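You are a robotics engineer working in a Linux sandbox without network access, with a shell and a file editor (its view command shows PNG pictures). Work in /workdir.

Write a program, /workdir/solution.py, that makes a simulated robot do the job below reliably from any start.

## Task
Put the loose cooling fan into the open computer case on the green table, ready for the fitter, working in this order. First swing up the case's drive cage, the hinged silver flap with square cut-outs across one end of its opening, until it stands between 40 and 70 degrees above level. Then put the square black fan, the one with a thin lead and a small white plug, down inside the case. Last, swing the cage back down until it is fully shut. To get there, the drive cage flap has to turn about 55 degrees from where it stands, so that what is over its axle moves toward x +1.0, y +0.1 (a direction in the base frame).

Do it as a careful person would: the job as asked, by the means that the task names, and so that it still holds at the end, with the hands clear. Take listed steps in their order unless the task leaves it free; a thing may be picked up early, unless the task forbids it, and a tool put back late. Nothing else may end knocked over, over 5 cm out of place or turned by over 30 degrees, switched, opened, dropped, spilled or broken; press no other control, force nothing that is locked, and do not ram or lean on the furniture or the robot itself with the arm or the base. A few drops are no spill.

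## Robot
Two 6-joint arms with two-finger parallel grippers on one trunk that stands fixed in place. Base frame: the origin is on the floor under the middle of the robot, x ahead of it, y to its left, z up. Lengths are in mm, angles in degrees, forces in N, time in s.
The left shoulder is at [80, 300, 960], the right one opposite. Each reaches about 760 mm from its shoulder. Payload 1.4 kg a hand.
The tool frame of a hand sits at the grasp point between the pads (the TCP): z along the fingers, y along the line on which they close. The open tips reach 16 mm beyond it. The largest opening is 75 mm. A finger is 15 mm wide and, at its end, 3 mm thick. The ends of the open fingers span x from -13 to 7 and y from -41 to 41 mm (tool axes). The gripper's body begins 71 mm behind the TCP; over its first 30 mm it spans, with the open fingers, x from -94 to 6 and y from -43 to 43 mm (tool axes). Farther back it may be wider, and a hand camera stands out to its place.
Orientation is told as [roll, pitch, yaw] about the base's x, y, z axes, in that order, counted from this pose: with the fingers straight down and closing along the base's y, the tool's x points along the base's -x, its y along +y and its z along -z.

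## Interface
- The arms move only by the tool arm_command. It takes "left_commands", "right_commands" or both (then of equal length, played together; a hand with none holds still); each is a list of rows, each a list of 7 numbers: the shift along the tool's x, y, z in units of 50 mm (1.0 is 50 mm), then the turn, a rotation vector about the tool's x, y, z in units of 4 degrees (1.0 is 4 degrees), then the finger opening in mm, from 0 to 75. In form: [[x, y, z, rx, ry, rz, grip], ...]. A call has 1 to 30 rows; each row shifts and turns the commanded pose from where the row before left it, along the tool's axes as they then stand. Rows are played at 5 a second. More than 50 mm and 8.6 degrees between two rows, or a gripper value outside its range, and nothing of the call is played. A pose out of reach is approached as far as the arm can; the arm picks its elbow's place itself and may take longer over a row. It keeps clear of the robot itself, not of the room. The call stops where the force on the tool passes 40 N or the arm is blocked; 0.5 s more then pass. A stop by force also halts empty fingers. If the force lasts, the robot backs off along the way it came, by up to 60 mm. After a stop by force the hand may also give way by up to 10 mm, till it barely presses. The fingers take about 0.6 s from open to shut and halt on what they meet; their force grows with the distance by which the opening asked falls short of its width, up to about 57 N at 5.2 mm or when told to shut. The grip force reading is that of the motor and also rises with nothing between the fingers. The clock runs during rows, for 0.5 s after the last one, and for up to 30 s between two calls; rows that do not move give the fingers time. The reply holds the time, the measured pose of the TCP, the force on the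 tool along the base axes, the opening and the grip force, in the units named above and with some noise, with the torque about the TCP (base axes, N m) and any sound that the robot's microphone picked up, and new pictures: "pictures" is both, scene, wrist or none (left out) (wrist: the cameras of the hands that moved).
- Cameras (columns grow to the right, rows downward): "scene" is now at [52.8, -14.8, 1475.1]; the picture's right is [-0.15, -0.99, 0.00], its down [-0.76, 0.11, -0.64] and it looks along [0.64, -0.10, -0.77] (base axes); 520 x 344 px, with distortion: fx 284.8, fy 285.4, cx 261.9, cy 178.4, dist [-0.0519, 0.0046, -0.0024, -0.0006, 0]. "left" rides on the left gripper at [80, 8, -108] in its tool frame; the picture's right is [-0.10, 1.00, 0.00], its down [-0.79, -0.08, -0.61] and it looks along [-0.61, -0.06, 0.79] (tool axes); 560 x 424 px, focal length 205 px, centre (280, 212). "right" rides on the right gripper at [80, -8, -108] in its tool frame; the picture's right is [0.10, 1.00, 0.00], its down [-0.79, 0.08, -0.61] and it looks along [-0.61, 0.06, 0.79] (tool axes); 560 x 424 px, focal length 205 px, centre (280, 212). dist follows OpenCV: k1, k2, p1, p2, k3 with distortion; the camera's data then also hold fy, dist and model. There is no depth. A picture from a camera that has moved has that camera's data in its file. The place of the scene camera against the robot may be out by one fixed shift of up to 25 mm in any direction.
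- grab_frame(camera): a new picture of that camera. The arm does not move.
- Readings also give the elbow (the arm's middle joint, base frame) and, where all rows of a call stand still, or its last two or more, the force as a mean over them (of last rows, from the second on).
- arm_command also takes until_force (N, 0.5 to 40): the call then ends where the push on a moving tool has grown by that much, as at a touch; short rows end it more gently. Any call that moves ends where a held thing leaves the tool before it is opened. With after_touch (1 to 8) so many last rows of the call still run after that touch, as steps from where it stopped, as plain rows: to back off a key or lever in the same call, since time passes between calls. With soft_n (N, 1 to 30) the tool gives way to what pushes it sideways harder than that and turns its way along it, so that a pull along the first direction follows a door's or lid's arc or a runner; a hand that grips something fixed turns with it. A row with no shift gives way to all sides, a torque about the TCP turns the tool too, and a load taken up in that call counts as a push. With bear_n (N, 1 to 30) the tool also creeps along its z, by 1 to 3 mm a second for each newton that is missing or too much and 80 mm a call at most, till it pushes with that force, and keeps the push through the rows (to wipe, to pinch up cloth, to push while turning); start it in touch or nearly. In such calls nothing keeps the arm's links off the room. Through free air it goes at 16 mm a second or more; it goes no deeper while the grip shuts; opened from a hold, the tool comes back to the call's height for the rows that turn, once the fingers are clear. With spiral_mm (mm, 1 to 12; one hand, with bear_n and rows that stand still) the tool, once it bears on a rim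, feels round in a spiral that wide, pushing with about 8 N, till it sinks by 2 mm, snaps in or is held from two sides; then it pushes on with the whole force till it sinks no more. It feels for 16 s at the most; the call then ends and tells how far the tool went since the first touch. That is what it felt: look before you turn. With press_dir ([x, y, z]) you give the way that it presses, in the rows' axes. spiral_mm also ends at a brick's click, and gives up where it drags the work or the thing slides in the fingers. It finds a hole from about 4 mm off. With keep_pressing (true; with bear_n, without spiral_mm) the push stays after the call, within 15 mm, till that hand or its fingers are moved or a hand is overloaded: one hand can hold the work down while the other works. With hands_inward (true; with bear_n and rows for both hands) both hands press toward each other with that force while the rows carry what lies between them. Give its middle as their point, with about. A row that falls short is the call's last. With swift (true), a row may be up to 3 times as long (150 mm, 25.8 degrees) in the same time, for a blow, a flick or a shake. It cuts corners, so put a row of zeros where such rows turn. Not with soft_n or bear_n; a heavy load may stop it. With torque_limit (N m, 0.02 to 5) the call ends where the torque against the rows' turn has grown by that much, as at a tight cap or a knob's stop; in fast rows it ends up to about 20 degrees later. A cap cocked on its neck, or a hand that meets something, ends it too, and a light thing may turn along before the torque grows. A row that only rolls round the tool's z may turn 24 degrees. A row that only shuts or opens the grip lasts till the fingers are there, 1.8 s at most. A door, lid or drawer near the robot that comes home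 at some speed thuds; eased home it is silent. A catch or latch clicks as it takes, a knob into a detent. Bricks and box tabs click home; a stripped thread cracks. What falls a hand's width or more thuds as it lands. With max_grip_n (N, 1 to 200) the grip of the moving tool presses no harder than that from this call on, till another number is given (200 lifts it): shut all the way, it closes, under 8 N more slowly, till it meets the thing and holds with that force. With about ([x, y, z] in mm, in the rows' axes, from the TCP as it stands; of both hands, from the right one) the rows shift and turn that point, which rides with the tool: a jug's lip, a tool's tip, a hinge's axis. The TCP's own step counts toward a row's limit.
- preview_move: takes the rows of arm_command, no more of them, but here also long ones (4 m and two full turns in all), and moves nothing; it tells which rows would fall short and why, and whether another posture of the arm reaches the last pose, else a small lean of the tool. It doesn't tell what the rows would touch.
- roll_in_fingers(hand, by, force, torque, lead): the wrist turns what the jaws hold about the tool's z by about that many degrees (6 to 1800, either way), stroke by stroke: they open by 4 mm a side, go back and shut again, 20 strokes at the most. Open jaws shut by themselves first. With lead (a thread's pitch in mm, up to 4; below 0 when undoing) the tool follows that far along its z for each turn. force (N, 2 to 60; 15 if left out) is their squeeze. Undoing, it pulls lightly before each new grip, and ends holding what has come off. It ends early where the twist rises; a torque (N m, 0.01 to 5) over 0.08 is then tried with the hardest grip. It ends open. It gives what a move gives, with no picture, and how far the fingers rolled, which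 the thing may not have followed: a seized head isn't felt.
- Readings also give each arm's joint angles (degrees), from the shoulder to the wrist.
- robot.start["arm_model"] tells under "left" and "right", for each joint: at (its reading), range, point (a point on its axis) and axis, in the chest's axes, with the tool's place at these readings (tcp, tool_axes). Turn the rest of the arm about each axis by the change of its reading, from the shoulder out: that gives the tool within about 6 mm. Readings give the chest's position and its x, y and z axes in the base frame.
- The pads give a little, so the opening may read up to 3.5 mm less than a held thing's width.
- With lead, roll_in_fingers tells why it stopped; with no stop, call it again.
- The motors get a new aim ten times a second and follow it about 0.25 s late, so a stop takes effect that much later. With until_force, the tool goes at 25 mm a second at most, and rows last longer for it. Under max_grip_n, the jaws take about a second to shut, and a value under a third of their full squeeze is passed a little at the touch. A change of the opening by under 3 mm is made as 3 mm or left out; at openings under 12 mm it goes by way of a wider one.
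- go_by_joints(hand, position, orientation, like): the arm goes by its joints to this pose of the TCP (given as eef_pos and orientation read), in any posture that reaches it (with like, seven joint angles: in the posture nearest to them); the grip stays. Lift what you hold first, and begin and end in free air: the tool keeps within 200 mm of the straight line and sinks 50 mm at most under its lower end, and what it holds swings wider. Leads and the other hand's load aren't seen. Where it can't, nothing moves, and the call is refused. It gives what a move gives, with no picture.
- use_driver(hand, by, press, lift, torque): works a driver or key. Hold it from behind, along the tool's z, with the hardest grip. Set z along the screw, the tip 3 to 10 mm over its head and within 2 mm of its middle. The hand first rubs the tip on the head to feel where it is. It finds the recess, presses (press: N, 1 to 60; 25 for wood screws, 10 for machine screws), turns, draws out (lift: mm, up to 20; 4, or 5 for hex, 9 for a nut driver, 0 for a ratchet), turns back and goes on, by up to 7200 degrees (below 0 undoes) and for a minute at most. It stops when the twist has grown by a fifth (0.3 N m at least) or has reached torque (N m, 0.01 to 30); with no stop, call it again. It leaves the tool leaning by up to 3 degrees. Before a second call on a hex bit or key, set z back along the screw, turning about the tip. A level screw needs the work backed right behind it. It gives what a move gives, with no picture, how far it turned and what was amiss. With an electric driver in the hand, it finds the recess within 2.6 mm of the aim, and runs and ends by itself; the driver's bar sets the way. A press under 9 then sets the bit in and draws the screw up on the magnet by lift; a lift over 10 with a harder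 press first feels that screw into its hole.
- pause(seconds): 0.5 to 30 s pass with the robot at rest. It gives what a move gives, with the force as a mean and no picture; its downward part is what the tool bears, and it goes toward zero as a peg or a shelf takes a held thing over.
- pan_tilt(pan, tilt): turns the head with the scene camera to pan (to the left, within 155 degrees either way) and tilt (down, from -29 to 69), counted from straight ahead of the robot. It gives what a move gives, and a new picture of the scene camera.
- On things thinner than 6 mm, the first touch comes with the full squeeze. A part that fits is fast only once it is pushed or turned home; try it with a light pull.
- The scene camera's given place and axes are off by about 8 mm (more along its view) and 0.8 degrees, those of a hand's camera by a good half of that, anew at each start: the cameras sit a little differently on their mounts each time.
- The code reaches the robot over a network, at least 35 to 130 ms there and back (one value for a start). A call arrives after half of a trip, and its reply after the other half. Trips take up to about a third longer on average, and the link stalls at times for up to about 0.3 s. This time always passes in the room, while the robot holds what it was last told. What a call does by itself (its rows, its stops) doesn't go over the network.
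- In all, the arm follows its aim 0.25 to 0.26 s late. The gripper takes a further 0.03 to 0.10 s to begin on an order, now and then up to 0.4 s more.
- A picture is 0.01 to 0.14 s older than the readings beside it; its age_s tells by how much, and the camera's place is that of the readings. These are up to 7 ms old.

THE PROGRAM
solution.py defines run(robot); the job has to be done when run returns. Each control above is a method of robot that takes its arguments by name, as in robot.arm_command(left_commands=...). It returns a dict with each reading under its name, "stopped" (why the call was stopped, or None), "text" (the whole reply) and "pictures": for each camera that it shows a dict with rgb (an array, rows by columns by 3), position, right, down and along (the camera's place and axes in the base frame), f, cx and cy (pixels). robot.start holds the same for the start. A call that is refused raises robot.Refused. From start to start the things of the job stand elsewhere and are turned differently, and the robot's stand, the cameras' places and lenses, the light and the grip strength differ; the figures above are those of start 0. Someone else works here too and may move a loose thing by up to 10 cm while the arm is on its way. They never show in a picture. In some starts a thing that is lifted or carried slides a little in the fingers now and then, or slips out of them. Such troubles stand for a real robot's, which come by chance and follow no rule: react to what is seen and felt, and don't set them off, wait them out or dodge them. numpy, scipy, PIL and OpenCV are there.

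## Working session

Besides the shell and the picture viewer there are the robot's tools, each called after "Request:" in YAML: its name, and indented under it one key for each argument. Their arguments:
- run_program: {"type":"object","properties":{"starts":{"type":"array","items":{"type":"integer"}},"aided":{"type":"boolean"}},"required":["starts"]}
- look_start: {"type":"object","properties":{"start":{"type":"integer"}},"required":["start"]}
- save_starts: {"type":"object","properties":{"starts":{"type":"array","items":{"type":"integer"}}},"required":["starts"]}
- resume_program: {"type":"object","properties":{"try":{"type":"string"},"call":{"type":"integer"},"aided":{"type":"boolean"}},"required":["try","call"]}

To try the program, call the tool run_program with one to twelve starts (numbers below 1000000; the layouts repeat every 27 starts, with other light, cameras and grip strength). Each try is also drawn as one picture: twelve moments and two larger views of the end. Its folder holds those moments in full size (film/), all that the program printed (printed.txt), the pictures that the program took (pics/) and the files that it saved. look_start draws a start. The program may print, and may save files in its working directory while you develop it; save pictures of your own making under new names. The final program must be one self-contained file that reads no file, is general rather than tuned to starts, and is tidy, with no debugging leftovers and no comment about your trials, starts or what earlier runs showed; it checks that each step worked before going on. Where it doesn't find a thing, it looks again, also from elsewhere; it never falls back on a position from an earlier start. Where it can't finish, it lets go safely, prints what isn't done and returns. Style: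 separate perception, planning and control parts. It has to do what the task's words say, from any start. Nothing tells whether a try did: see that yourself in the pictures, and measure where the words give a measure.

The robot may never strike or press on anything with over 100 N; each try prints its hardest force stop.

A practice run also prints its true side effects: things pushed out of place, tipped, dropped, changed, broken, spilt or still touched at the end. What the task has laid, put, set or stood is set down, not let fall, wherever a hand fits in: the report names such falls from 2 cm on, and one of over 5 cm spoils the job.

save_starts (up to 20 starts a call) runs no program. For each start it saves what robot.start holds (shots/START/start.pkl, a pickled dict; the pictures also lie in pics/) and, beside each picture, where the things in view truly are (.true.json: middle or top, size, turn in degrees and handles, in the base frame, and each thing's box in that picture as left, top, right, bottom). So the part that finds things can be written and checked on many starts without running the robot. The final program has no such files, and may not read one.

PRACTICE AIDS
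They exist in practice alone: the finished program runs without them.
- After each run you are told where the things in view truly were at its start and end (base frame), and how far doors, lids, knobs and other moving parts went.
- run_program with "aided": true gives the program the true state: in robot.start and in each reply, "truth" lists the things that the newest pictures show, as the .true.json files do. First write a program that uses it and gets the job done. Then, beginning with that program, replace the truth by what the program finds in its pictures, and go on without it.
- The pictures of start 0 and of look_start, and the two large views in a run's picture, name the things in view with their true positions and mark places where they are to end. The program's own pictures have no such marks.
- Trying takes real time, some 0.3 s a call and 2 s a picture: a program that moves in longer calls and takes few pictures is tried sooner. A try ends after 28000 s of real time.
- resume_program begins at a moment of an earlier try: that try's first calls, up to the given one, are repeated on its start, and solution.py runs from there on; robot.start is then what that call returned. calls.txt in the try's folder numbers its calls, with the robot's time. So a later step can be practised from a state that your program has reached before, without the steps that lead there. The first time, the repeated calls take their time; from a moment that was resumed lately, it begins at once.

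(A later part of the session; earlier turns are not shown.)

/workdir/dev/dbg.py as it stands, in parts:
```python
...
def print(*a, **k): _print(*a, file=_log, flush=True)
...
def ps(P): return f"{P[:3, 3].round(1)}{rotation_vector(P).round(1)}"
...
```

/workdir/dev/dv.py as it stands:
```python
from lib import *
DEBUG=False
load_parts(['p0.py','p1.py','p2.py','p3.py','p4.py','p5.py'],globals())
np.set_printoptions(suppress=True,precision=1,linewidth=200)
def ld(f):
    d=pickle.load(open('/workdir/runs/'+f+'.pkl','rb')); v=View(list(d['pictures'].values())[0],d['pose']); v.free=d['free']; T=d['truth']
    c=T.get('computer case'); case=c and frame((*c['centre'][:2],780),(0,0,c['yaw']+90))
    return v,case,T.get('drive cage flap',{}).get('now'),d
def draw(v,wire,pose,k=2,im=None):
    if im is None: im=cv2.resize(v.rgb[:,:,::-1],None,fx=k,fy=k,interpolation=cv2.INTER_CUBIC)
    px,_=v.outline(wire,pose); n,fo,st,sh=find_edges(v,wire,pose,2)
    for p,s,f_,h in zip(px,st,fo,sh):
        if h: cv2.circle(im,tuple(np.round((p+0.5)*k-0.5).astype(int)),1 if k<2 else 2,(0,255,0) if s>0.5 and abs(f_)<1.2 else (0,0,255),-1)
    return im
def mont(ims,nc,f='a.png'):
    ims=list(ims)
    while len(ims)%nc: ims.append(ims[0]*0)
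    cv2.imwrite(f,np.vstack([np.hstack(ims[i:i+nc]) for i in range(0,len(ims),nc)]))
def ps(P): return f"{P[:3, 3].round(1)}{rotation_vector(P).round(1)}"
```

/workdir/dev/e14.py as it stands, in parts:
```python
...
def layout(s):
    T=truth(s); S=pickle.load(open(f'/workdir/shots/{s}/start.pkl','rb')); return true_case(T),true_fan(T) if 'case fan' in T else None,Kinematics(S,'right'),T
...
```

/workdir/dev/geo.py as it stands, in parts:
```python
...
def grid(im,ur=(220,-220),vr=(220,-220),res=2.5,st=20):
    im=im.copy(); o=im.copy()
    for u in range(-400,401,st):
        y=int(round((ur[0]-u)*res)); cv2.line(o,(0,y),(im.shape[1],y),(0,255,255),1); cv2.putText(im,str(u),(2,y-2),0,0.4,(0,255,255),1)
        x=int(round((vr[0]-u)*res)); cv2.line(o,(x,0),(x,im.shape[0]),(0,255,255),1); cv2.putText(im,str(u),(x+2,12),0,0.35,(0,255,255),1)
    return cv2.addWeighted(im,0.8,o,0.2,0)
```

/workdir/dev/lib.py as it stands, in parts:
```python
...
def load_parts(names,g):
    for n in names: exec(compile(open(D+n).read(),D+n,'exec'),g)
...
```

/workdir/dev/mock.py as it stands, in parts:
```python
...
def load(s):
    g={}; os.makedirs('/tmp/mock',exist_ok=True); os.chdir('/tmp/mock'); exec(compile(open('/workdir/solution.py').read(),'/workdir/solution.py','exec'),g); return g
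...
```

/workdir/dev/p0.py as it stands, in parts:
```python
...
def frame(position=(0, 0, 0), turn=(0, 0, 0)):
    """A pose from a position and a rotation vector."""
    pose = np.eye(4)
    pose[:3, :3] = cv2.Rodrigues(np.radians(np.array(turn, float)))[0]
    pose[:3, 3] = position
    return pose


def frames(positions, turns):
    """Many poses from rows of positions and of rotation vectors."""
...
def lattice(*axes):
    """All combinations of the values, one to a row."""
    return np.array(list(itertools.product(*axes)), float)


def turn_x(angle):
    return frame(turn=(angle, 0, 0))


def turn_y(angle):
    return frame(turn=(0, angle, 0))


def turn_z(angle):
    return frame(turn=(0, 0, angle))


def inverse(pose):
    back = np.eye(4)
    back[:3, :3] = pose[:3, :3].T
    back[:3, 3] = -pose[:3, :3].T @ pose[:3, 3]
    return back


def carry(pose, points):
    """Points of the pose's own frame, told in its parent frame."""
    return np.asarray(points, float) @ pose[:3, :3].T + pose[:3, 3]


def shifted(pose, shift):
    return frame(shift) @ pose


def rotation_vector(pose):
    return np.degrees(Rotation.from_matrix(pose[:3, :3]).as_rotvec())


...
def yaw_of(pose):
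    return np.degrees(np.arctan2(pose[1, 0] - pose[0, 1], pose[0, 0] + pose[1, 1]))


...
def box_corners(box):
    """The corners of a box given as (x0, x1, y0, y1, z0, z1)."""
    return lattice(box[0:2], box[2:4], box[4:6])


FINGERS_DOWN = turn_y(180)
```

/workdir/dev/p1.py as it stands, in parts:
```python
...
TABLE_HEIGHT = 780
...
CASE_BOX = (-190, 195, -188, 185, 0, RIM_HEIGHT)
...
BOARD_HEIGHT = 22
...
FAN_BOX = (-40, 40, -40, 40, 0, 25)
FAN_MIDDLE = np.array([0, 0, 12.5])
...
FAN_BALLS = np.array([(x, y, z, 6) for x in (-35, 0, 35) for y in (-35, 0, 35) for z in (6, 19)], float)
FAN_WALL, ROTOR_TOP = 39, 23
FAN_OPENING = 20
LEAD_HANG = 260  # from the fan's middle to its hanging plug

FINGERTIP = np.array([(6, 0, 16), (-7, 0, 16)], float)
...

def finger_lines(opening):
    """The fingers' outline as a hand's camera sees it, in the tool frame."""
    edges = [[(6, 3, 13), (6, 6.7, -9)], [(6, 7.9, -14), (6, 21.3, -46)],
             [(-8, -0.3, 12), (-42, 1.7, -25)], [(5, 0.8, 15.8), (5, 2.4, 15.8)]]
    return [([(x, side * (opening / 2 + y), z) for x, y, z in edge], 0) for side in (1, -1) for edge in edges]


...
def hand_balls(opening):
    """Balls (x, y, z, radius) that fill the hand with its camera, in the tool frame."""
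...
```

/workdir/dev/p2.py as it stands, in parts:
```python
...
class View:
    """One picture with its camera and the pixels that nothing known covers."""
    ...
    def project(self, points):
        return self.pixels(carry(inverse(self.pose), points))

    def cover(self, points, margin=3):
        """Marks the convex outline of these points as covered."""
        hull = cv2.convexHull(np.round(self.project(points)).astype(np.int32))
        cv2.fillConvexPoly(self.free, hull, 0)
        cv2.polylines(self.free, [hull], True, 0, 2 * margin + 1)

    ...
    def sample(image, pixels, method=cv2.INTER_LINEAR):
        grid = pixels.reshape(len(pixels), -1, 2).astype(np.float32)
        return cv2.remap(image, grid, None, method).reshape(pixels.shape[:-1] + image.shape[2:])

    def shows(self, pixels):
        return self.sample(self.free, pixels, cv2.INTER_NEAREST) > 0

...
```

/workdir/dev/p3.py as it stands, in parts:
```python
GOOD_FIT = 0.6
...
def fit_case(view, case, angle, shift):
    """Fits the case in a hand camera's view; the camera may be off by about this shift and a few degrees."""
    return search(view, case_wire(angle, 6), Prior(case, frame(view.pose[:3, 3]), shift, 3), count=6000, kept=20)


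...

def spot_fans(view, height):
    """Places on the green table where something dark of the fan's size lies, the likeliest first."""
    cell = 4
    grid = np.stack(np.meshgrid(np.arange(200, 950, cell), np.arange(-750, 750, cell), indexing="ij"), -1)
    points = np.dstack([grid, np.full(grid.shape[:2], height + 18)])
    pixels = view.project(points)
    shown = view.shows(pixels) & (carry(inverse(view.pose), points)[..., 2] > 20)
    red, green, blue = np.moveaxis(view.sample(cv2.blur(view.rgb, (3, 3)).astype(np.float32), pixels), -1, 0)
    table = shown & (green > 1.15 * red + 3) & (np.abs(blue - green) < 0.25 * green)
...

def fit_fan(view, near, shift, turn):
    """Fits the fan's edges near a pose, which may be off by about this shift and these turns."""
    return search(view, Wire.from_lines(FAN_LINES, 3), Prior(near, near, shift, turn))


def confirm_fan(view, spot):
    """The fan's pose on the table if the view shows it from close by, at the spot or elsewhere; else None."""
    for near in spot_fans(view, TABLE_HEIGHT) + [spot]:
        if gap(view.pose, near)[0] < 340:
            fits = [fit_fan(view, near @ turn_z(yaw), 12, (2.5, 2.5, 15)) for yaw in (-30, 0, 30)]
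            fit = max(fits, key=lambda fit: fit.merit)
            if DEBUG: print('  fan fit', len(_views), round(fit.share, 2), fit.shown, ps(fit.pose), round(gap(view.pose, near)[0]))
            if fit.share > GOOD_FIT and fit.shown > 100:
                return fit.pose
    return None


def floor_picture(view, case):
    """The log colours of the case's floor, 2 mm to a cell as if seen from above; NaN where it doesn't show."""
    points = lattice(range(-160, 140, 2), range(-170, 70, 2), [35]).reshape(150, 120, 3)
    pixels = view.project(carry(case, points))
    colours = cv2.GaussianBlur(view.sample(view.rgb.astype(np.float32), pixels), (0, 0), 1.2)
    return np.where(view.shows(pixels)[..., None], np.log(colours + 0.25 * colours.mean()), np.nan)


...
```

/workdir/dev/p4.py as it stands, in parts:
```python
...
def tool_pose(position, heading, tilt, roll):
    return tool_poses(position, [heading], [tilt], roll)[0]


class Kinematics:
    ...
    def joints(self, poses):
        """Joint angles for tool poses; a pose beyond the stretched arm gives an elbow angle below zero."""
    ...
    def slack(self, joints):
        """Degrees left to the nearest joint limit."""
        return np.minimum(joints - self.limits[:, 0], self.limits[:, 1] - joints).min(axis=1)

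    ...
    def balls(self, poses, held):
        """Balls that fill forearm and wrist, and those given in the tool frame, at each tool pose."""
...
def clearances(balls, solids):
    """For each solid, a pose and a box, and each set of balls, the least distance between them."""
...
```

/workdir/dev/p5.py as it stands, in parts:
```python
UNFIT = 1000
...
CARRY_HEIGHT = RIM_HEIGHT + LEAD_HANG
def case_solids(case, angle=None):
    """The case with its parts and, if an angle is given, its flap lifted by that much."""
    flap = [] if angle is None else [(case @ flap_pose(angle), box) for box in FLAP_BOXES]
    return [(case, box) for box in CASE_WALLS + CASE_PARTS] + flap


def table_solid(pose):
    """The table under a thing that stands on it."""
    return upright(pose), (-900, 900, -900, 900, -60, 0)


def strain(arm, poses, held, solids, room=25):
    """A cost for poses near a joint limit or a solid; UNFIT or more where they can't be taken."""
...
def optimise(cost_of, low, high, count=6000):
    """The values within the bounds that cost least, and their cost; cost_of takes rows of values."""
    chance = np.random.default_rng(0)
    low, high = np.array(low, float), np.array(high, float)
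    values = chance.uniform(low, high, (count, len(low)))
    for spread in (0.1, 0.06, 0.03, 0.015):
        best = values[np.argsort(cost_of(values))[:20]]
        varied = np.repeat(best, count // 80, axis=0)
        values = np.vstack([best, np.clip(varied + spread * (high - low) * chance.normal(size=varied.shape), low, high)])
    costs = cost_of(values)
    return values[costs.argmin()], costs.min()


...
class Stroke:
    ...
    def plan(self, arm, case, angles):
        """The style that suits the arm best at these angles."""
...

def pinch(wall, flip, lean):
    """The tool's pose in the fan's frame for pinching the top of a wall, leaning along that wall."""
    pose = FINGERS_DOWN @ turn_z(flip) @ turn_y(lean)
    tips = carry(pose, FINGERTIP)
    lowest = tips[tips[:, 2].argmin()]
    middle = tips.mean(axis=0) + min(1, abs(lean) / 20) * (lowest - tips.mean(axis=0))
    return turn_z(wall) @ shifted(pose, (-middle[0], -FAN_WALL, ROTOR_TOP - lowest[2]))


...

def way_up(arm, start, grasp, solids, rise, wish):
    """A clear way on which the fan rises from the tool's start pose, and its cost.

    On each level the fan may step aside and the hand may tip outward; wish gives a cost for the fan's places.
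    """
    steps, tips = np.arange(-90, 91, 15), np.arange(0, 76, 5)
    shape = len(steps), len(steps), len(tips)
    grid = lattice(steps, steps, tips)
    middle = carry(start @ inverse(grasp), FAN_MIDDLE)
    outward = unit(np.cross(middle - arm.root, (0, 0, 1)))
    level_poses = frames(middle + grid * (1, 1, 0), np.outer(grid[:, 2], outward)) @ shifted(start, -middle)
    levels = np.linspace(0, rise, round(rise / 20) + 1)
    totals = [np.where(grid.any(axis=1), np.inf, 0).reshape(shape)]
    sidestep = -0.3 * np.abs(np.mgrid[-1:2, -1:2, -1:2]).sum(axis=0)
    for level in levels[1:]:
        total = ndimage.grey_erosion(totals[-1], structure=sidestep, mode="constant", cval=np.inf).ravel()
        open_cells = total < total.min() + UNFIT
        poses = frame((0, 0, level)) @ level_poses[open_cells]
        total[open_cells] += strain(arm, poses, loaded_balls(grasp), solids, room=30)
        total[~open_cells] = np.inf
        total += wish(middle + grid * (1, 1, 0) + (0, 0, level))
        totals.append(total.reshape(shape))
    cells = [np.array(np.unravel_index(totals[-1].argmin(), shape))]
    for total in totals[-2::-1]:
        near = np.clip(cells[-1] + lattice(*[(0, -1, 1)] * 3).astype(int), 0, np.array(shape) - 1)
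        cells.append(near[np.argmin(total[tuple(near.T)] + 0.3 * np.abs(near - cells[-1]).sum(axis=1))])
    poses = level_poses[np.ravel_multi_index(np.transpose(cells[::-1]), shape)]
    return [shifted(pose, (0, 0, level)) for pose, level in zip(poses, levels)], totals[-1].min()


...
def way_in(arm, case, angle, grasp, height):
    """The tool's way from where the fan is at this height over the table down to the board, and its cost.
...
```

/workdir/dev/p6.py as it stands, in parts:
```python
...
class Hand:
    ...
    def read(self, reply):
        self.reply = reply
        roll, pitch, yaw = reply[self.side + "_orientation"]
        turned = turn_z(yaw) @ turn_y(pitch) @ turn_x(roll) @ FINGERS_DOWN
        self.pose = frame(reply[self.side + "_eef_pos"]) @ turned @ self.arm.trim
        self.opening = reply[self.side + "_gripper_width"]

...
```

View /workdir/dev/b.png

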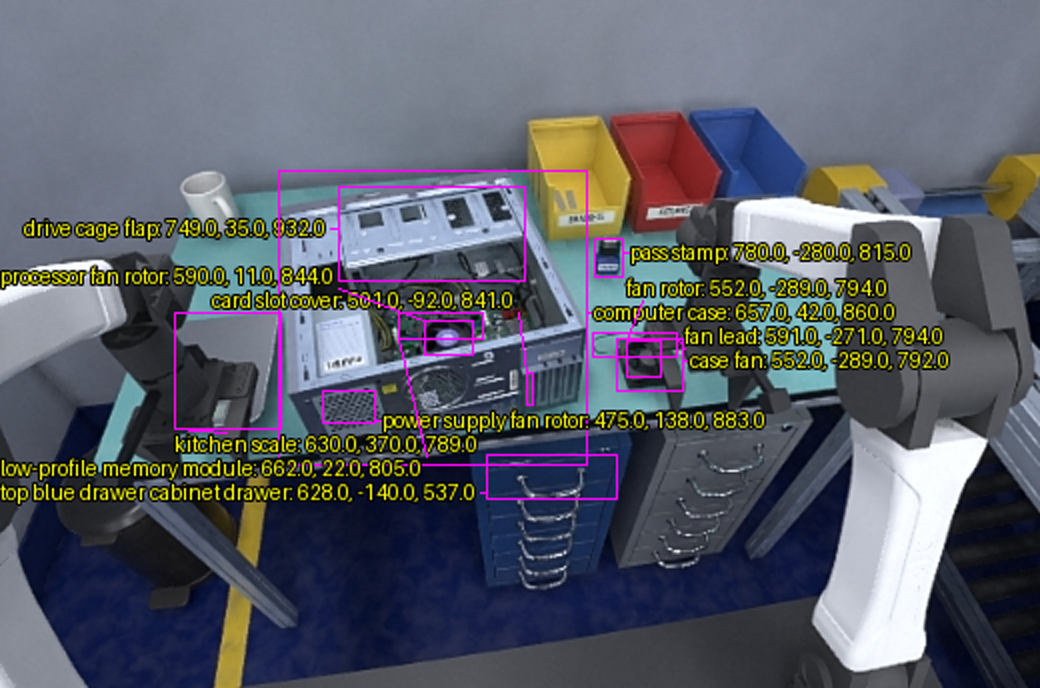

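```bash
cd /workdir/dev; cat > e23.py <<'E'
from dv import *
import sys
ims=[]
for f in sys.argv[1:]:
    v,case,fl,d=ld(f)
    if case is None: print('no truth'); continue
    fit=fit_case(v,case,None,10); case=fit.pose
    pts=lattice(np.arange(160,-190,-0.6),np.arange(100,-200,-0.6),[18]); H=len(np.arange(160,-190,-0.6)); pts=pts.reshape(H,-1,3)
    im=v.sample(v.rgb,v.project(carry(case,pts)))[:,:,::-1].copy(); im=(255*(im/255.)**0.6).astype(np.uint8)
    for x in range(-150,151,50): cv2.putText(im,str(x),(0,int((160-x)/0.6)),0,0.4,(0,255,255),1)
    for y in range(-150,101,50): cv2.putText(im,str(y),(int((100-y)/0.6)-10,12),0,0.4,(0,255,255),1); cv2.line(im,(int((100-y)/0.6),14),(int((100-y)/0.6),24),(0,255,255))
    ims.append(im)
mont(ims,3)
E
ls ../runs | grep 018; grep -n "case fit" ../runs/$(ls ../runs | grep 018 | head -1)/log.txt | cut -c1-60
```

```text
018_start27
018_start33
018_start35
018_start45
018_start50
018_start51
5:  case fit 2 0.9 183
8:  case fit 3 0.84 266
29:  case fit 4 0.8 199
63:  case fit 9 0.86 138
70:  case fit 10 0.86 144
77:  case fit 11 0.85 181
84:  case fit 12 0.86 181
111:  case fit 15 0.8 204
115:  case fit 16 0.82 205
136:  case fit 17 0.84 200
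```

```bash
cd /workdir/dev; python3 e23.py 018_start27/v04 018_start27/v10 018_start27/v15
```

```text
(no output)
```

View /workdir/dev/a.png

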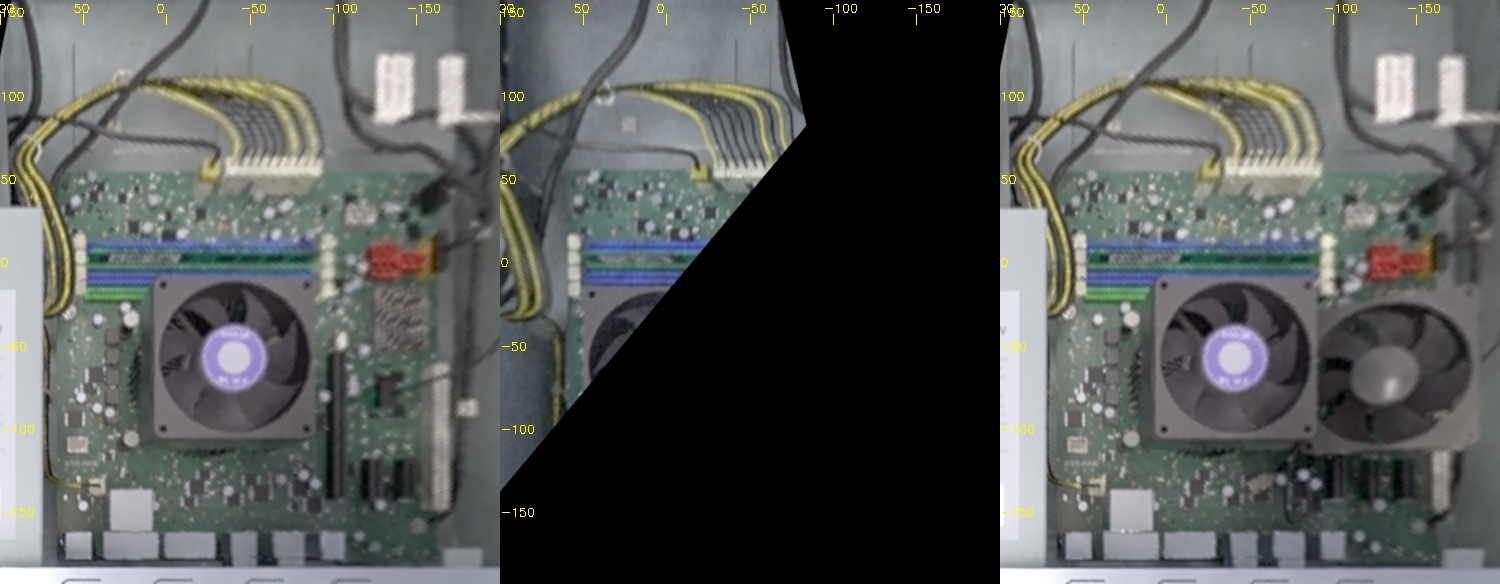

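```bash
cd /workdir/dev; mkdir -p old3; cp p?.py dbg.py old3/; cat > e24.py <<'E'
from e14 import *
def on_edge(angle):
    a=np.radians(angle)
    return frame((0,0,40*np.sin(a)+12.5*np.cos(a)),(-angle,0,0))@frame(-FAN_MIDDLE)
ST=on_edge(90)
def clasp(lean,roll,back=0):
    return inverse(ST)@tool_pose((-29,0,69),0,lean,roll)
def lb(grasp):
    fan = np.column_stack([carry(inverse(grasp), FAN_BALLS[:, :3]), FAN_BALLS[:, 3]])
    return np.vstack([hand_balls(45), fan])
def place(arm,case,angle,grasp):
    held,solids=lb(grasp),case_solids(case,angle)
    def poses(v):
        return case@frames(np.column_stack([v[:,:2],np.full(len(v),BOARD_HEIGHT)]),np.outer(v[:,2],(0,0,1)))@ST@grasp
    def cost(v): return strain(arm,poses(v),held,solids)
    return optimise(cost,(-110,-150,-40),(-40,-85,40),count=3000)
if __name__=='__main__':
  for s in (0,2,6,9,14,17,18,24,3):
    C,F,K,T=layout(s)
    if s==0: print(K.limits.round(), K.lengths, K.root, K.wrist_in_tool)
    for roll in (0,180):
        out=[]
        for lean in (15,25,35,45,55):
            v,c=place(K,C,57,clasp(lean,roll)); out.append(f"{lean}:{c:.0f}{v.round().astype(int).tolist()}")
        print(s,roll,*out)
E
python3 e24.py
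```

```text
[[-148.  173.]
 [ -88.  118.]
 [  15.  161.]
 [ -74.  102.]
 [ -88.   88.]
 [-118.  118.]] [ 20.00025    263.99321961 252.27054921  73.95862327] [  60.2 -299.9  959.9] [-4.40224473e+01 -4.31931905e-02 -1.66269380e+02]
0 0 15:22[-107, -105, 0] 25:14[-88, -104, 0] 35:24[-79, -106, -6] 45:1046[-79, -103, 0] 55:1051[-69, -109, -10]
0 180 15:1100[-75, -119, -40] 25:1089[-51, -118, -40] 35:1090[-40, -102, -40] 45:1100[-110, -124, -39] 55:1187[-110, -101, -38]
2 0 15:3307[-110, -150, 40] 25:1108[-83, -150, 40] 35:1086[-47, -149, 39] 45:1058[-80, -106, 4] 55:1053[-68, -105, -2]
2 180 15:3040[-108, -147, 2] 25:1133[-110, -119, -5] 35:1110[-96, -111, -7] 45:1083[-110, -117, -12] 55:1064[-108, -130, -15]
6 0 15:3433[-110, -150, 40] 25:1168[-104, -150, 40] 35:1086[-40, -149, 39] 45:1081[-40, -150, 32] 55:1063[-40, -148, 37]
6 180 15:3040[-96, -147, 14] 25:1186[-100, -150, 5] 35:1171[-110, -117, 7] 45:1107[-109, -109, 5] 55:1063[-110, -116, 1]
9 0 15:16[-103, -107, 0] 25:14[-88, -104, 0] 35:24[-79, -106, -6] 45:1046[-79, -103, 0] 55:1051[-69, -109, -10]
9 180 15:1086[-66, -129, -31] 25:1070[-40, -134, -32] 35:1104[-40, -132, -36] 45:1086[-110, -118, -23] 55:1083[-110, -116, -26]
14 0 15:7[-92, -104, 0] 25:14[-88, -104, 0] 35:24[-79, -106, -6] 45:1046[-79, -103, 0] 55:1051[-69, -109, -10]
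14 180 15:1059[-40, -131, -36] 25:1040[-40, -125, -40] 35:1084[-40, -117, -40] 45:1091[-106, -127, -31] 55:1096[-109, -125, -31]
17 0 15:3351[-110, -150, 40] 25:1114[-85, -150, 40] 35:1086[-46, -149, 39] 45:1081[-40, -150, 32] 55:1063[-69, -97, 10]
17 180 15:3040[-105, -138, 13] 25:1186[-102, -135, 3] 35:1130[-96, -115, 3] 45:1095[-102, -107, 2] 55:1056[-110, -107, 0]
18 0 15:3370[-110, -150, 29] 25:1139[-95, -150, 25] 35:1050[-83, -107, 7] 45:1046[-79, -103, 0] 55:1051[-69, -109, -10]
18 180 15:3040[-97, -137, -16] 25:1120[-110, -129, -24] 35:1107[-104, -121, -25] 45:1086[-110, -119, -23] 55:1084[-110, -115, -26]
24 0 15:3472[-110, -150, 36] 25:1181[-110, -150, 35] 35:1087[-63, -149, 39] 45:1054[-81, -109, 1] 55:1052[-68, -107, -6]
24 180 15:3040[-105, -150, -9] 25:3040[-77, -150, -10] 35:1113[-104, -124, -17] 45:1081[-109, -133, -22] 55:1076[-110, -114, -18]
3 0 15:3147[-110, -150, 24] 25:1051[-101, -114, 0] 35:24[-79, -106, -5] 45:1046[-79, -103, 0] 55:1051[-69, -109, -10]
3 180 15:1116[-110, -125, -29] 25:1117[-110, -125, -32] 35:1109[-110, -124, -31] 45:1091[-105, -126, -30] 55:1096[-109, -125, -31]
```

```bash
cd /workdir/dev; cat > e25.py <<'E'
from e24 import *
def clasp(lean,x):
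    return inverse(ST)@tool_pose((x,0,69),0,lean,0)
def place(arm,case,angle,grasp,mode):
    held,solids=lb(grasp),case_solids(case,angle)
    def fans_at(v):
        fans=frames((0,0,0),np.outer(v[:,2],(0,0,1)))@frames((0,0,0),np.outer(v[:,3],(1,0,0)))@frames((0,0,0),np.outer(v[:,4],(0,1,0)))@turn_x(-90)
        depth = -((box_corners(FAN_BOX) - FAN_MIDDLE) @ fans[:, 2, :3].T).min(axis=0)
        fans[:, :3, 3] = np.column_stack([v[:, :2], BOARD_HEIGHT + depth]) - fans[:, :3, :3] @ FAN_MIDDLE
        return case@fans,depth
    def cost(v):
        f,d=fans_at(v)
        return strain(arm,f@grasp,held,solids)+((d-40)**2/5 if mode=='a' else (d-12.5)**2/20)
    v,c=optimise(cost,(-130,-150,-80,-6,-30),(10,-85,80,6,30),count=12000) if mode=='a' else optimise(cost,(-110,-135,-120,-90,-45),(10,-90,120,90,45),count=20000)
    return v,c,fans_at(v[None])[1][0]
if __name__=='__main__':
  for s in (0,2,6,17,18,24,3,19):
    C,F,K,T=layout(s)
    for mode in 'ab':
        out=[]
        for lean,x in ((20,-29),(35,-29),(45,-29),(30,29)):
            v,c,d=place(K,C,57,clasp(lean,x),mode); out.append(f"{c:.0f}{v.round().astype(int).tolist()}d{d:.0f}".replace(' ',''))
        print(s,mode,*out)
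E
python3 e25.py
```

```text
0 a 8[-91,-110,-1,-5,-1]d42 12[-88,-108,-5,-4,9]d46 20[-86,-104,-1,-3,12]d48 27[-126,-111,2,-5,3]d43
0 b 48[-92,-107,0,-2,0]d40 59[-80,-108,-1,-4,1]d41 56[-45,-120,-69,22,-1]d42 58[6,-106,33,-42,-10]d43
2 a 1083[-94,-146,80,0,-9]d46 1056[-79,-101,2,6,-6]d45 51[-79,-96,6,6,4]d44 41[-93,-123,79,-6,-11]d48
2 b 1027[-68,-135,-36,90,30]d13 1026[-68,-130,-17,90,19]d13 98[-55,-110,76,-25,16]d50 75[-66,-128,90,-19,-6]d46
6 a 1080[-94,-148,80,0,-8]d45 1072[-73,-149,80,0,2]d41 1068[-9,-150,33,0,-11]d47 50[-94,-122,80,-6,-13]d49
6 b 1030[-91,-135,33,90,-15]d13 1028[-69,-130,-24,88,27]d15 1031[-83,-135,120,-90,-40]d13 85[-71,-129,87,-19,-8]d47
17 a 1079[-91,-149,80,0,-7]d45 1072[-82,-134,53,5,5]d44 1068[10,-142,42,-6,-8]d46 41[-90,-123,80,-6,-12]d48
17 b 1030[-81,-135,4,90,15]d13 1029[-67,-130,-30,88,32]d15 1031[-74,-135,120,-90,-40]d13 77[-70,-127,90,-18,-7]d46
18 a 55[-77,-100,1,6,-15]d50 34[-81,-101,0,6,-1]d42 29[-79,-99,0,5,6]d45 35[-119,-103,0,0,-14]d49
18 b 1027[-73,-135,-33,90,26]d13 96[-51,-116,79,-30,14]d48 97[-54,-109,77,-27,18]d51 103[8,-110,11,-21,-42]d57
24 a 1086[-67,-106,-1,0,-28]d54 1057[-79,-99,1,6,-7]d46 1047[-73,-104,0,0,-5]d43 53[-117,-103,8,3,-16]d50
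24 b 1027[-79,-135,-13,90,7]d13 1025[-84,-130,38,90,-36]d13 1026[-78,-130,-5,90,12]d13 117[2,-109,11,-13,-44]d58
3 a 29[-81,-105,0,0,-10]d47 18[-82,-108,0,-3,1]d41 21[-84,-105,-1,-2,10]d47 32[-125,-105,0,-4,-8]d46
3 b 72[-56,-112,84,-26,6]d45 85[10,-114,100,-44,38]d49 69[-79,-103,0,-3,7]d45 72[-65,-130,92,-19,-3]d44
19 a 56[-77,-100,0,6,-15]d50 35[-81,-100,0,6,-1]d42 30[-79,-99,1,5,6]d45 36[-119,-103,2,0,-14]d48
19 b 1027[-73,-135,-4,90,-2]d13 96[-52,-116,77,-30,13]d48 97[-56,-110,77,-26,18]d51 103[8,-111,10,-20,-42]d57
```

```bash
cd /workdir/dev; python3 - <<'E'
import re
p=open('p1.py').read()
p=p.replace("""FAN_WALL, ROTOR_TOP = 39, 23
FAN_OPENING = 20
""","""FAN_WALL, ROTOR_TOP = 39, 23
""")
p=p.replace('''def finger_lines(opening):''','''def on_edge(angle):
    """The fan's pose over a point of the table when it is rolled up about its x from lying (0) to standing (90)."""
    height = FAN_BOX[3] * np.sin(np.radians(angle)) + FAN_MIDDLE[2] * np.cos(np.radians(angle))
    return frame((0, 0, height), (-angle, 0, 0)) @ frame(-FAN_MIDDLE)


STANDING = on_edge(90)
TURNED_OVER = inverse(STANDING) @ turn_z(180) @ STANDING


def is_standing(fan):
    return abs(fan[2, 2]) < 0.5


def finger_lines(opening):''')
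open('p1.py','w').write(p)

p=open('p3.py').read()
a=p.index('def spot_fans'); b=p.index('def fit_fan(')
p=p[:a]+'''class TableMap:
    """The green table as a view shows it, cell by cell, as if seen from above."""
    CELL = 4

    def __init__(self, view, height):
        rows, columns = np.arange(200, 950, self.CELL), np.arange(-750, 750, self.CELL)
        self.grid = np.stack(np.meshgrid(rows, columns, indexing="ij"), -1)
        points = np.dstack([self.grid, np.full(self.grid.shape[:2], height + 18)])
        pixels = view.project(points)
        self.shown = view.shows(pixels) & (carry(inverse(view.pose), points)[..., 2] > 20)
        red, green, blue = np.moveaxis(view.sample(cv2.blur(view.rgb, (3, 3)).astype(np.float32), pixels), -1, 0)
        greenish = self.shown & (green > 1.15 * red + 3) & (np.abs(blue - green) < 0.25 * green)
        light = np.percentile(green[greenish], 70) if greenish.sum() > 200 else 0
        self.table = greenish & (green > 0.5 * light)
        self.dark = self.shown & ~self.table & (np.maximum(red, blue) < 0.65 * light)

    def dark_spots(self):
        """Places where something dark of the fan's size lies, the likeliest first."""
        radius = self.CELL * np.hypot(*np.mgrid[-20:21, -20:21])
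        disc, ring = radius < 38, (radius > 62) & (radius < 80)

        def share(mask, area):
            return cv2.filter2D(mask.astype(np.float32), -1, (area / area.sum()).astype(np.float32))

        scores = share(self.dark, disc) / np.maximum(share(self.shown, disc), 0.75)
        scores *= share(self.table, ring) / np.maximum(share(self.shown, ring), 0.5)
        spots = []
        while len(spots) < 3 and scores.max() > 0.35:
            best = self.grid[np.unravel_index(scores.argmax(), scores.shape)]
            if DEBUG: print('   spot', best, scores.max().round(2))
            spots.append(frame((*best, TABLE_HEIGHT)))
            scores[np.linalg.norm(self.grid - best, axis=-1) < 70] = 0
        return spots

    def room_around(self, fan):
        """A function that tells for places (x, y) how far the table is bare around them, the fan not counted."""
        bare = self.table | (np.linalg.norm(self.grid - fan[:2, 3], axis=-1) < 75)
        room = self.CELL * ndimage.distance_transform_edt(ndimage.binary_closing(bare, iterations=3))
        return lambda places: ndimage.map_coordinates(room, (places - self.grid[0, 0]).T / self.CELL, order=1)


'''+p[b:]
a=p.index('def confirm_fan'); b=p.index('def floor_picture')
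p=p[:a]+'''def confirm_fan(view, spot):
    """The fan's pose, lying or standing, if the view shows it close by, at the spot or elsewhere; else None."""
    for near in TableMap(view, TABLE_HEIGHT).dark_spots() + [spot]:
        toward = view.pose[:3, 3] - near[:3, 3]
        facing = near @ turn_z(np.degrees(np.arctan2(-toward[0], toward[1])))
        lying = [near @ turn_z(yaw) for yaw in (-30, 0, 30)]
        standing = [facing @ turn_z(yaw) @ STANDING for yaw in (-50, -25, 0, 25, 50)]
        for guesses, turn in ((lying, (2.5, 2.5, 15)), (standing, (3, 12, 3))):
            if np.linalg.norm(toward) < 340:
                fit = max((fit_fan(view, guess, 12, turn) for guess in guesses), key=lambda fit: fit.merit)
                if DEBUG: print('  fan fit', len(_views), round(fit.share, 2), fit.shown, ps(fit.pose))
                if fit.share > GOOD_FIT and fit.shown > 100:
                    return fit.pose
    return None


'''+p[b:]
open('p3.py','w').write(p)

p=open('p4.py').read()
open('p4.py','w').write(p)

p=open('p5.py').read()
p=p.replace('''        varied = np.repeat(best, count // 80, axis=0)
        values = np.vstack([best, np.clip(varied + spread * (high - low) * chance.normal(size=varied.shape), low, high)])
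''','''        varied = chance.normal(np.repeat(best, count // 80, axis=0), spread * (high - low))
        values = np.vstack([best, np.clip(varied, low, high)])
''')
a=p.index('def pinch(wall'); b=p.index('def way_up(')
p=p[:a]+'''# The fan is wider than the hand opens. A shallow pinch on its wall stands it on edge; then its faces can be clasped.
PINCH_OPENING, CLASP_OPENING = 20, 45
HOVER = 12


def pinch(flip, lean):
    """The tool's pose in the fan's frame for pinching the top of the wall at -y, leaning along that wall."""
    pose = FINGERS_DOWN @ turn_z(flip) @ turn_y(-lean)
    tips = carry(pose, FINGERTIP)
    lowest = tips[tips[:, 2].argmin()]
    middle = tips.mean(axis=0) + min(1, lean / 20) * (lowest - tips.mean(axis=0))
    return shifted(pose, (-middle[0], -FAN_WALL, ROTOR_TOP - lowest[2]))


def clasp(along, lean):
    """The tool's pose in the standing fan's frame for holding it by its faces at a place along its upper edge."""
    return inverse(STANDING) @ tool_pose((along, 0, 71), 0, lean, 0)


def loaded_balls(grasp):
    """The balls of the hand and of the fan that it holds."""
    fan = np.column_stack([carry(inverse(grasp), FAN_BALLS[:, :3]), FAN_BALLS[:, 3]])
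    return np.vstack([hand_balls(CLASP_OPENING), fan])


def plan_placement(arm, case, angle, grasp, count=12000):
    """The tool's pose that stands the fan on the board beside the cooler, as upright as can be, and its cost."""
    held, solids = loaded_balls(grasp), case_solids(case, angle)

    def fans_at(values):
        fans = frames((0, 0, 0), values[:, 2:5] * (0, 0, 1)) @ frames((0, 0, 0), values[:, 2:5] * (1, 1, 0)) @ STANDING
        depth = -((box_corners(FAN_BOX) - FAN_MIDDLE) @ fans[:, 2, :3].T).min(axis=0)
        fans[:, :3, 3] = np.column_stack([values[:, :2], BOARD_HEIGHT + depth]) - fans[:, :3, :3] @ FAN_MIDDLE
        return case @ fans

    def cost_of(values):
        askew = ((values[:, 2:4] / (1.5, 4)) ** 2).sum(axis=1)
        return strain(arm, fans_at(values) @ grasp, held, solids) + askew

    values, cost = optimise(cost_of, (-130, -150, -8, -25, -30), (-45, -90, 8, 25, 110), count)
    return fans_at(values[None])[0] @ grasp, cost


def plan_clasp(arm, case, angle):
    """The clasp with which the fan is best stood into the case; None if none will do."""
    costs = {(along, lean): plan_placement(arm, case, angle, clasp(along, lean), 4000)[1] + abs(along) / 3
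             for along in (-25, 0, 25) for lean in range(20, 51, 6)}
    best = min(costs, key=costs.get)
    if DEBUG: print('clasp', best, round(costs[best]))
    return clasp(*best) if costs[best] < UNFIT else None


def rolling_up(fan, goals):
    """Step by step, the fan's poses as it hovers and rolls from lying to standing at each goal (x, y, yaw)."""
    turns = (goals[:, 2] - yaw_of(fan) + 180) % 360 - 180
    shifts = np.column_stack([goals[:, :2] - fan[:2, 3], np.zeros(len(goals))])
    return np.array([frames(fan[:3, 3] + share * shifts + (0, 0, HOVER), np.outer(yaw_of(fan) + share * turns, (0, 0, 1)))
                     @ on_edge(90 * share) for share in np.linspace(0, 1, 6)])


def plan_standing(arm, fan, grasp, solids, room):
    """How to stand the lying fan up where it can be clasped: the wall's turn, the pinch and the goal; or None."""
    bearing = np.degrees(np.arctan2(*(fan[:3, 3] - arm.root)[1::-1]))
    offsets = lattice(range(-120, 21, 20), range(-80, 41, 20), range(-30, 31, 15))
    goals = offsets + (*fan[:2, 3], bearing)
    stands = frames(goals * (1, 1, 0) + (0, 0, fan[2, 3]), goals * (0, 0, 1)) @ STANDING
    habit = ((offsets / (50, 50, 15)) ** 2).sum(axis=1) + np.maximum(80 - room(goals[:, :2]), 0) ** 2 / 10
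    habit += sum(strain(arm, stands @ grasp @ frame((0, 0, -back)), hand_balls(75), solids) for back in (0, 50))
    plans = []
    for wall, flip, lean in itertools.product(range(0, 360, 90), (0, 180), range(5, 56, 10)):
        turned, held = fan @ turn_z(wall), hand_balls(40)
        taking = strain(arm, np.array([shifted(turned @ pinch(flip, lean), (0, 0, z)) for z in (0, 40)]), held, solids)
        if taking.sum() < UNFIT:
            steps = rolling_up(turned, goals + (0, 0, flip)) @ pinch(flip, lean)
            twist = (goals[:, 2] + flip - yaw_of(turned) + 180) % 360 - 180
            costs = habit + taking.sum() + (lean / 10) ** 2 + (twist / 30) ** 2
            costs += sum(strain(arm, poses, held, solids) for poses in steps)
            plans.append((costs.min(), wall, flip, lean, goals[costs.argmin()] + (0, 0, flip)))
    cost, wall, flip, lean, goal = min(plans, key=lambda plan: plan[0], default=[UNFIT] * 5)
    if DEBUG: print('standing', round(cost), wall, flip, lean, np.round(goal - np.array((*fan[:2, 3], bearing + flip))))
    return (wall, pinch(flip, lean), goal) if cost < UNFIT else None


'''+p[b:]
open('p5.py','w').write(p)
E
cat > e26.py <<'E'
from e14 import *
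load_parts(['p3.py'],globals()); DEBUG=False
import builtins
for s in map(int,sys.argv[1:]) if sys.argv[1:] else range(27):
    C,F,K,T=layout(s); S=pickle.load(open(f'/workdir/shots/{s}/start.pkl','rb'))
    v=View(S['pictures']['scene']); v.cover(carry(C,box_corners(CASE_BOX)),1)
    room=TableMap(v,780).room_around(F)
    room=lambda p: np.where(carry(inverse(C),np.column_stack([p,p[:,0]*0]))[:,0]>min(-120,carry(inverse(C),F[:3,3])[0]-1),80,40)
    DEBUG=True; t=time.time(); print(s,end=' ')
    _p=print; print=lambda *a,**k:_p(*a,end=' ')
    g=plan_clasp(K,C,57)
    if g is not None:
        pl=plan_standing(K,F,g,case_solids(C,57)+[table_solid(F)],room)
        P,c=plan_placement(K,C,57,g); B=inverse(C)@P@inverse(g)@inverse(STANDING)
        wi,ci=way_in(K,C,57,g,CARRY_HEIGHT)
        cl=clearances(K.balls(np.array(wi),loaded_balls(g)),case_solids(C,57)).min()
        print('place',B[:2,3].round(),rotation_vector(B).round(),'in',round(ci),'clear',round(cl),'slack',K.slack(K.joints(np.array(wi))).min().round())
    print=_p; DEBUG=False; print(round(time.time()-t))
E
python3 e26.py
```

```text
0 place [-114. -106.] [-1. -1. -1.] in 23 clear 13 slack 6.0 2
1 place [-119. -106.] [-1.  4. -0.] in 25 clear 11 slack 7.0 2
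2 place [ -97. -117.] [ 0. -5. 78.] in 70 clear 4 slack 5.0 2
3 place [-118. -105.] [-1.  5. -0.] in 29 clear 11 slack 8.0 2
4 place [-108. -107.] [-0. -4. -0.] in 29 clear 10 slack 8.0 2
5 place [-117. -106.] [-1.  5. -0.] in 30 clear 11 slack 2.0 2
6 place [-100. -116.] [ 3. -8. 90.] in 73 clear 4 slack 5.0 3
7 place [-117. -105.] [-0.  5. -0.] in 31 clear 12 slack 1.0 2
8 place [-111. -105.] [-0. -4. -0.] in 23 clear 13 slack 6.0 2
9 place [-114. -106.] [-1. -1. -1.] in 24 clear 12 slack 8.0 2
10 place [-117. -106.] [-1.  5. -0.] in 30 clear 11 slack 2.0 2
11 place [-117. -106.] [-1.  5. -0.] in 30 clear 11 slack 2.0 2
12 place [-111. -104.] [ 0.  2. -0.] in 44 clear 10 slack 8.0 2
13 place [-107. -105.] [-0. -5. -0.] in 28 clear 10 slack 9.0 2
14 place [-101. -119.] [-1. -0. 90.] in 46 clear 10 slack 9.0 3
15 place [-114. -106.] [-1. -1. -1.] in 24 clear 13 slack 8.0 3
16 place [-111. -106.] [-1.  2.  0.] in 35 clear 10 slack 2.0 3
17 place [-101. -120.] [ 2. -5. 90.] in 76 clear 5 slack 5.0 2
18 place [-113. -105.] [1. 5. 0.] in 55 clear 7 slack 7.0 2
19 place [ -94. -105.] [ 1. -9.  0.] in 50 clear 5 slack 7.0 2
20 place [-117. -106.] [-1.  5. -0.] in 29 clear 11 slack 2.0 2
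21 place [-113. -106.] [-1. -2. -1.] in 24 clear 12 slack 8.0 2
22 place [-120. -104.] [-1.  5. -0.] in 23 clear 13 slack 8.0 2
23 place [-107. -105.] [-1. -2.  0.] in 31 clear 10 slack 2.0 2
24 place [-103. -101.] [  2. -14.  11.] in 65 clear 6 slack 5.0 3
25 place [-114. -107.] [-1. -2. -2.] in 23 clear 13 slack 9.0 4
26 place [-118. -106.] [-1.  3. -0.] in 27 clear 10 slack 8.0 3
```

```bash
cd /workdir/dev; sed -i 's/^import builtins/import e14/; s/DEBUG=True;/e14.DEBUG=True;/; s/_p=print; print=lambda \*a,\*\*k:_p(\*a,end=. .)/_p=print; print=e14.print=lambda *a,**k:_p(*a,end=" ")/; s/print=_p; DEBUG=False/print=e14.print=_p/' e26.py; python3 e26.py | cut -d' ' -f1-22 | sed 's/place.*//'
```

```text
0 clasp (0, 20) 9 standing 4 0 180 15 [ 20.  20. -15.] 
1 clasp (0, 32) 14 standing 5 180 180 15 [ 20.  20. -15.] 
2 clasp (25, 38) 50 standing 8 0 180 25 [-20.  40.   0.] 
3 clasp (0, 38) 18 standing 27 90 180 45 [-20. -20.   0.] 
4 clasp (0, 26) 16 standing 14 90 180 35 [0. 0. 0.] 
5 clasp (0, 38) 18 standing 23 270 180 45 [-40.   0.   0.] 
6 clasp (25, 38) 53 standing 14 270 0 35 [  0. -40.  15.] 
7 clasp (0, 38) 18 standing 1127 90 0 45 [ 20. -80.  15.] 
8 clasp (0, 20) 10 standing 1115 270 0 55 [ 20. -80.   0.] 
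9 clasp (0, 20) 8 standing 4 180 180 15 [  0.  20. -15.] 
10 clasp (0, 38) 18 standing 17 180 0 25 [ 20. -80.  30.] 
11 clasp (0, 38) 18 standing 13 0 180 35 [-20.   0.   0.] 
12 clasp (0, 38) 21 standing 18 270 180 35 [-100.    0.    0.] 
13 clasp (0, 26) 17 standing 24 0 180 45 [  0. -20.   0.] 
14 clasp (0, 20) 7 standing 3134 0 0 55 [ 20. -80.  15.] 
15 clasp (0, 20) 9 standing 22 90 180 45 [ 20. -40.   0.] 
16 clasp (0, 38) 20 standing 9 0 180 25 [  0.   0. -15.] 
17 clasp (25, 38) 45 standing 9 270 0 25 [-20.   0.  15.] 
18 clasp (0, 44) 32 standing 21 270 180 45 [0. 0. 0.] 
19 clasp (0, 32) 33 standing 14 180 180 35 [-20.   0.   0.] 
20 clasp (0, 38) 18 standing 25 270 180 45 [-80.  20.   0.] 
21 clasp (0, 20) 9 standing 13 0 180 35 [-40.   0.   0.] 
22 clasp (0, 32) 13 standing 5 90 180 15 [ 20.  40. -15.] 
23 clasp (0, 32) 19 standing 16 0 180 35 [-80.  40.   0.] 
24 clasp (25, 32) 57 standing 24 270 0 35 [-20. -60.  30.] 
25 clasp (0, 20) 9 standing 16 90 180 35 [20.  0.  0.] 
26 clasp (0, 32) 15 standing 25 180 180 45 [  0. -40.   0.] 
```

```bash
cd /workdir/dev; python3 - <<'E'
p=open('p5.py').read()
a=p.index('def rolling_up('); b=p.index('def way_up(')
p=p[:a]+'''def rolling(fan, goals, roll):
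    """Step by step, the lying fan's poses as it hovers to each goal (x, y, yaw) and rolls up by the angle."""
    start = np.array([*fan[:2, 3], yaw_of(fan)])
    moves = goals - start
    moves[:, 2] = (moves[:, 2] + 180) % 360 - 180
    steps = [(start + share * moves, on_edge(share * roll)) for share in np.linspace(0, 1, 6)]
    return np.array([table_poses(places, fan[2, 3] + HOVER) @ rolled for places, rolled in steps])


def table_poses(places, height):
    """Level poses at this height for rows of x, y and yaw."""
    return frames(places * (1, 1, 0) + (0, 0, height), places * (0, 0, 1))


def plan_standing(arm, fan, grasp, solids, room):
    """A pinch on the lying fan and the fan's poses as it is stood up for the grasp; None if there is no way.

    Where the fan lies too badly for that, the plan only moves it to a place from which it can be stood up.
    """
    bearing = np.degrees(np.arctan2(*(fan[:3, 3] - arm.root)[1::-1]))
    offsets = lattice(range(-120, 21, 20), range(-100, 41, 20), range(-30, 31, 15))
    goals, held = offsets + (*fan[:2, 3], bearing), hand_balls(CLASP_OPENING)
    places = table_poses(goals, fan[2, 3])
    afterward = [STANDING @ grasp, STANDING @ grasp @ frame((0, 0, -50)), turn_z(180) @ pinch(180, 35)]
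    habit = ((offsets / (50, 50, 15)) ** 2).sum(axis=1) + np.maximum(80 - room(goals[:, :2]), 0) ** 2 / 10
    habit += sum(strain(arm, places @ pose, held, solids) for pose in afterward)
    least, plan = UNFIT, None
    for wall, flip, lean in itertools.product(range(0, 360, 90), (0, 180), range(5, 56, 10)):
        tool = turn_z(wall) @ pinch(flip, lean)
        taking = strain(arm, np.array([shifted(fan @ tool, (0, 0, z)) for z in (0, 40)]), held, solids).sum()
        for roll, extra in ((90, 0), (0, 60)):
            if taking + extra < least:
                steps = rolling(fan @ turn_z(wall), goals + (0, 0, flip), roll) @ turn_z(-wall)
                costs = habit + taking + extra + (lean / 10) ** 2
                costs += sum(strain(arm, poses @ tool, held, solids) for poses in steps)
                if costs.min() < least:
                    least, plan = costs.min(), (tool, steps[:, costs.argmin()])
                    if DEBUG: note = wall, flip, lean, roll, offsets[costs.argmin()]
    if DEBUG: print('standing', round(least), *(note if plan else ()))
    return plan


'''+p[b:]
open('p5.py','w').write(p)
E
python3 e26.py 7 8 14 15 3 10 26 | sed 's/place.*in//'
```

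```text
7 clasp (0, 38) 18 standing 43 90 0 45 90 [  20. -100.   15.]  31 clear 12 slack 1.0 3
8 clasp (0, 20) 10 standing 48 270 0 55 90 [  20. -100.    0.]  23 clear 13 slack 6.0 3
14 clasp (0, 20) 7 standing 63 0 0 5 0 [  0. -60.   0.]  46 clear 10 slack 9.0 3
15 clasp (0, 20) 9 standing 22 90 180 45 90 [ 20. -40.   0.]  24 clear 13 slack 8.0 3
3 clasp (0, 38) 18 standing 22 90 180 45 90 [  0. -40. -15.]  29 clear 11 slack 8.0 3
10 clasp (0, 38) 18 standing 17 180 0 25 90 [ 20. -80.  30.]  30 clear 11 slack 2.0 3
26 clasp (0, 32) 15 standing 23 180 180 45 90 [  0. -60.   0.]  27 clear 10 slack 8.0 3
```

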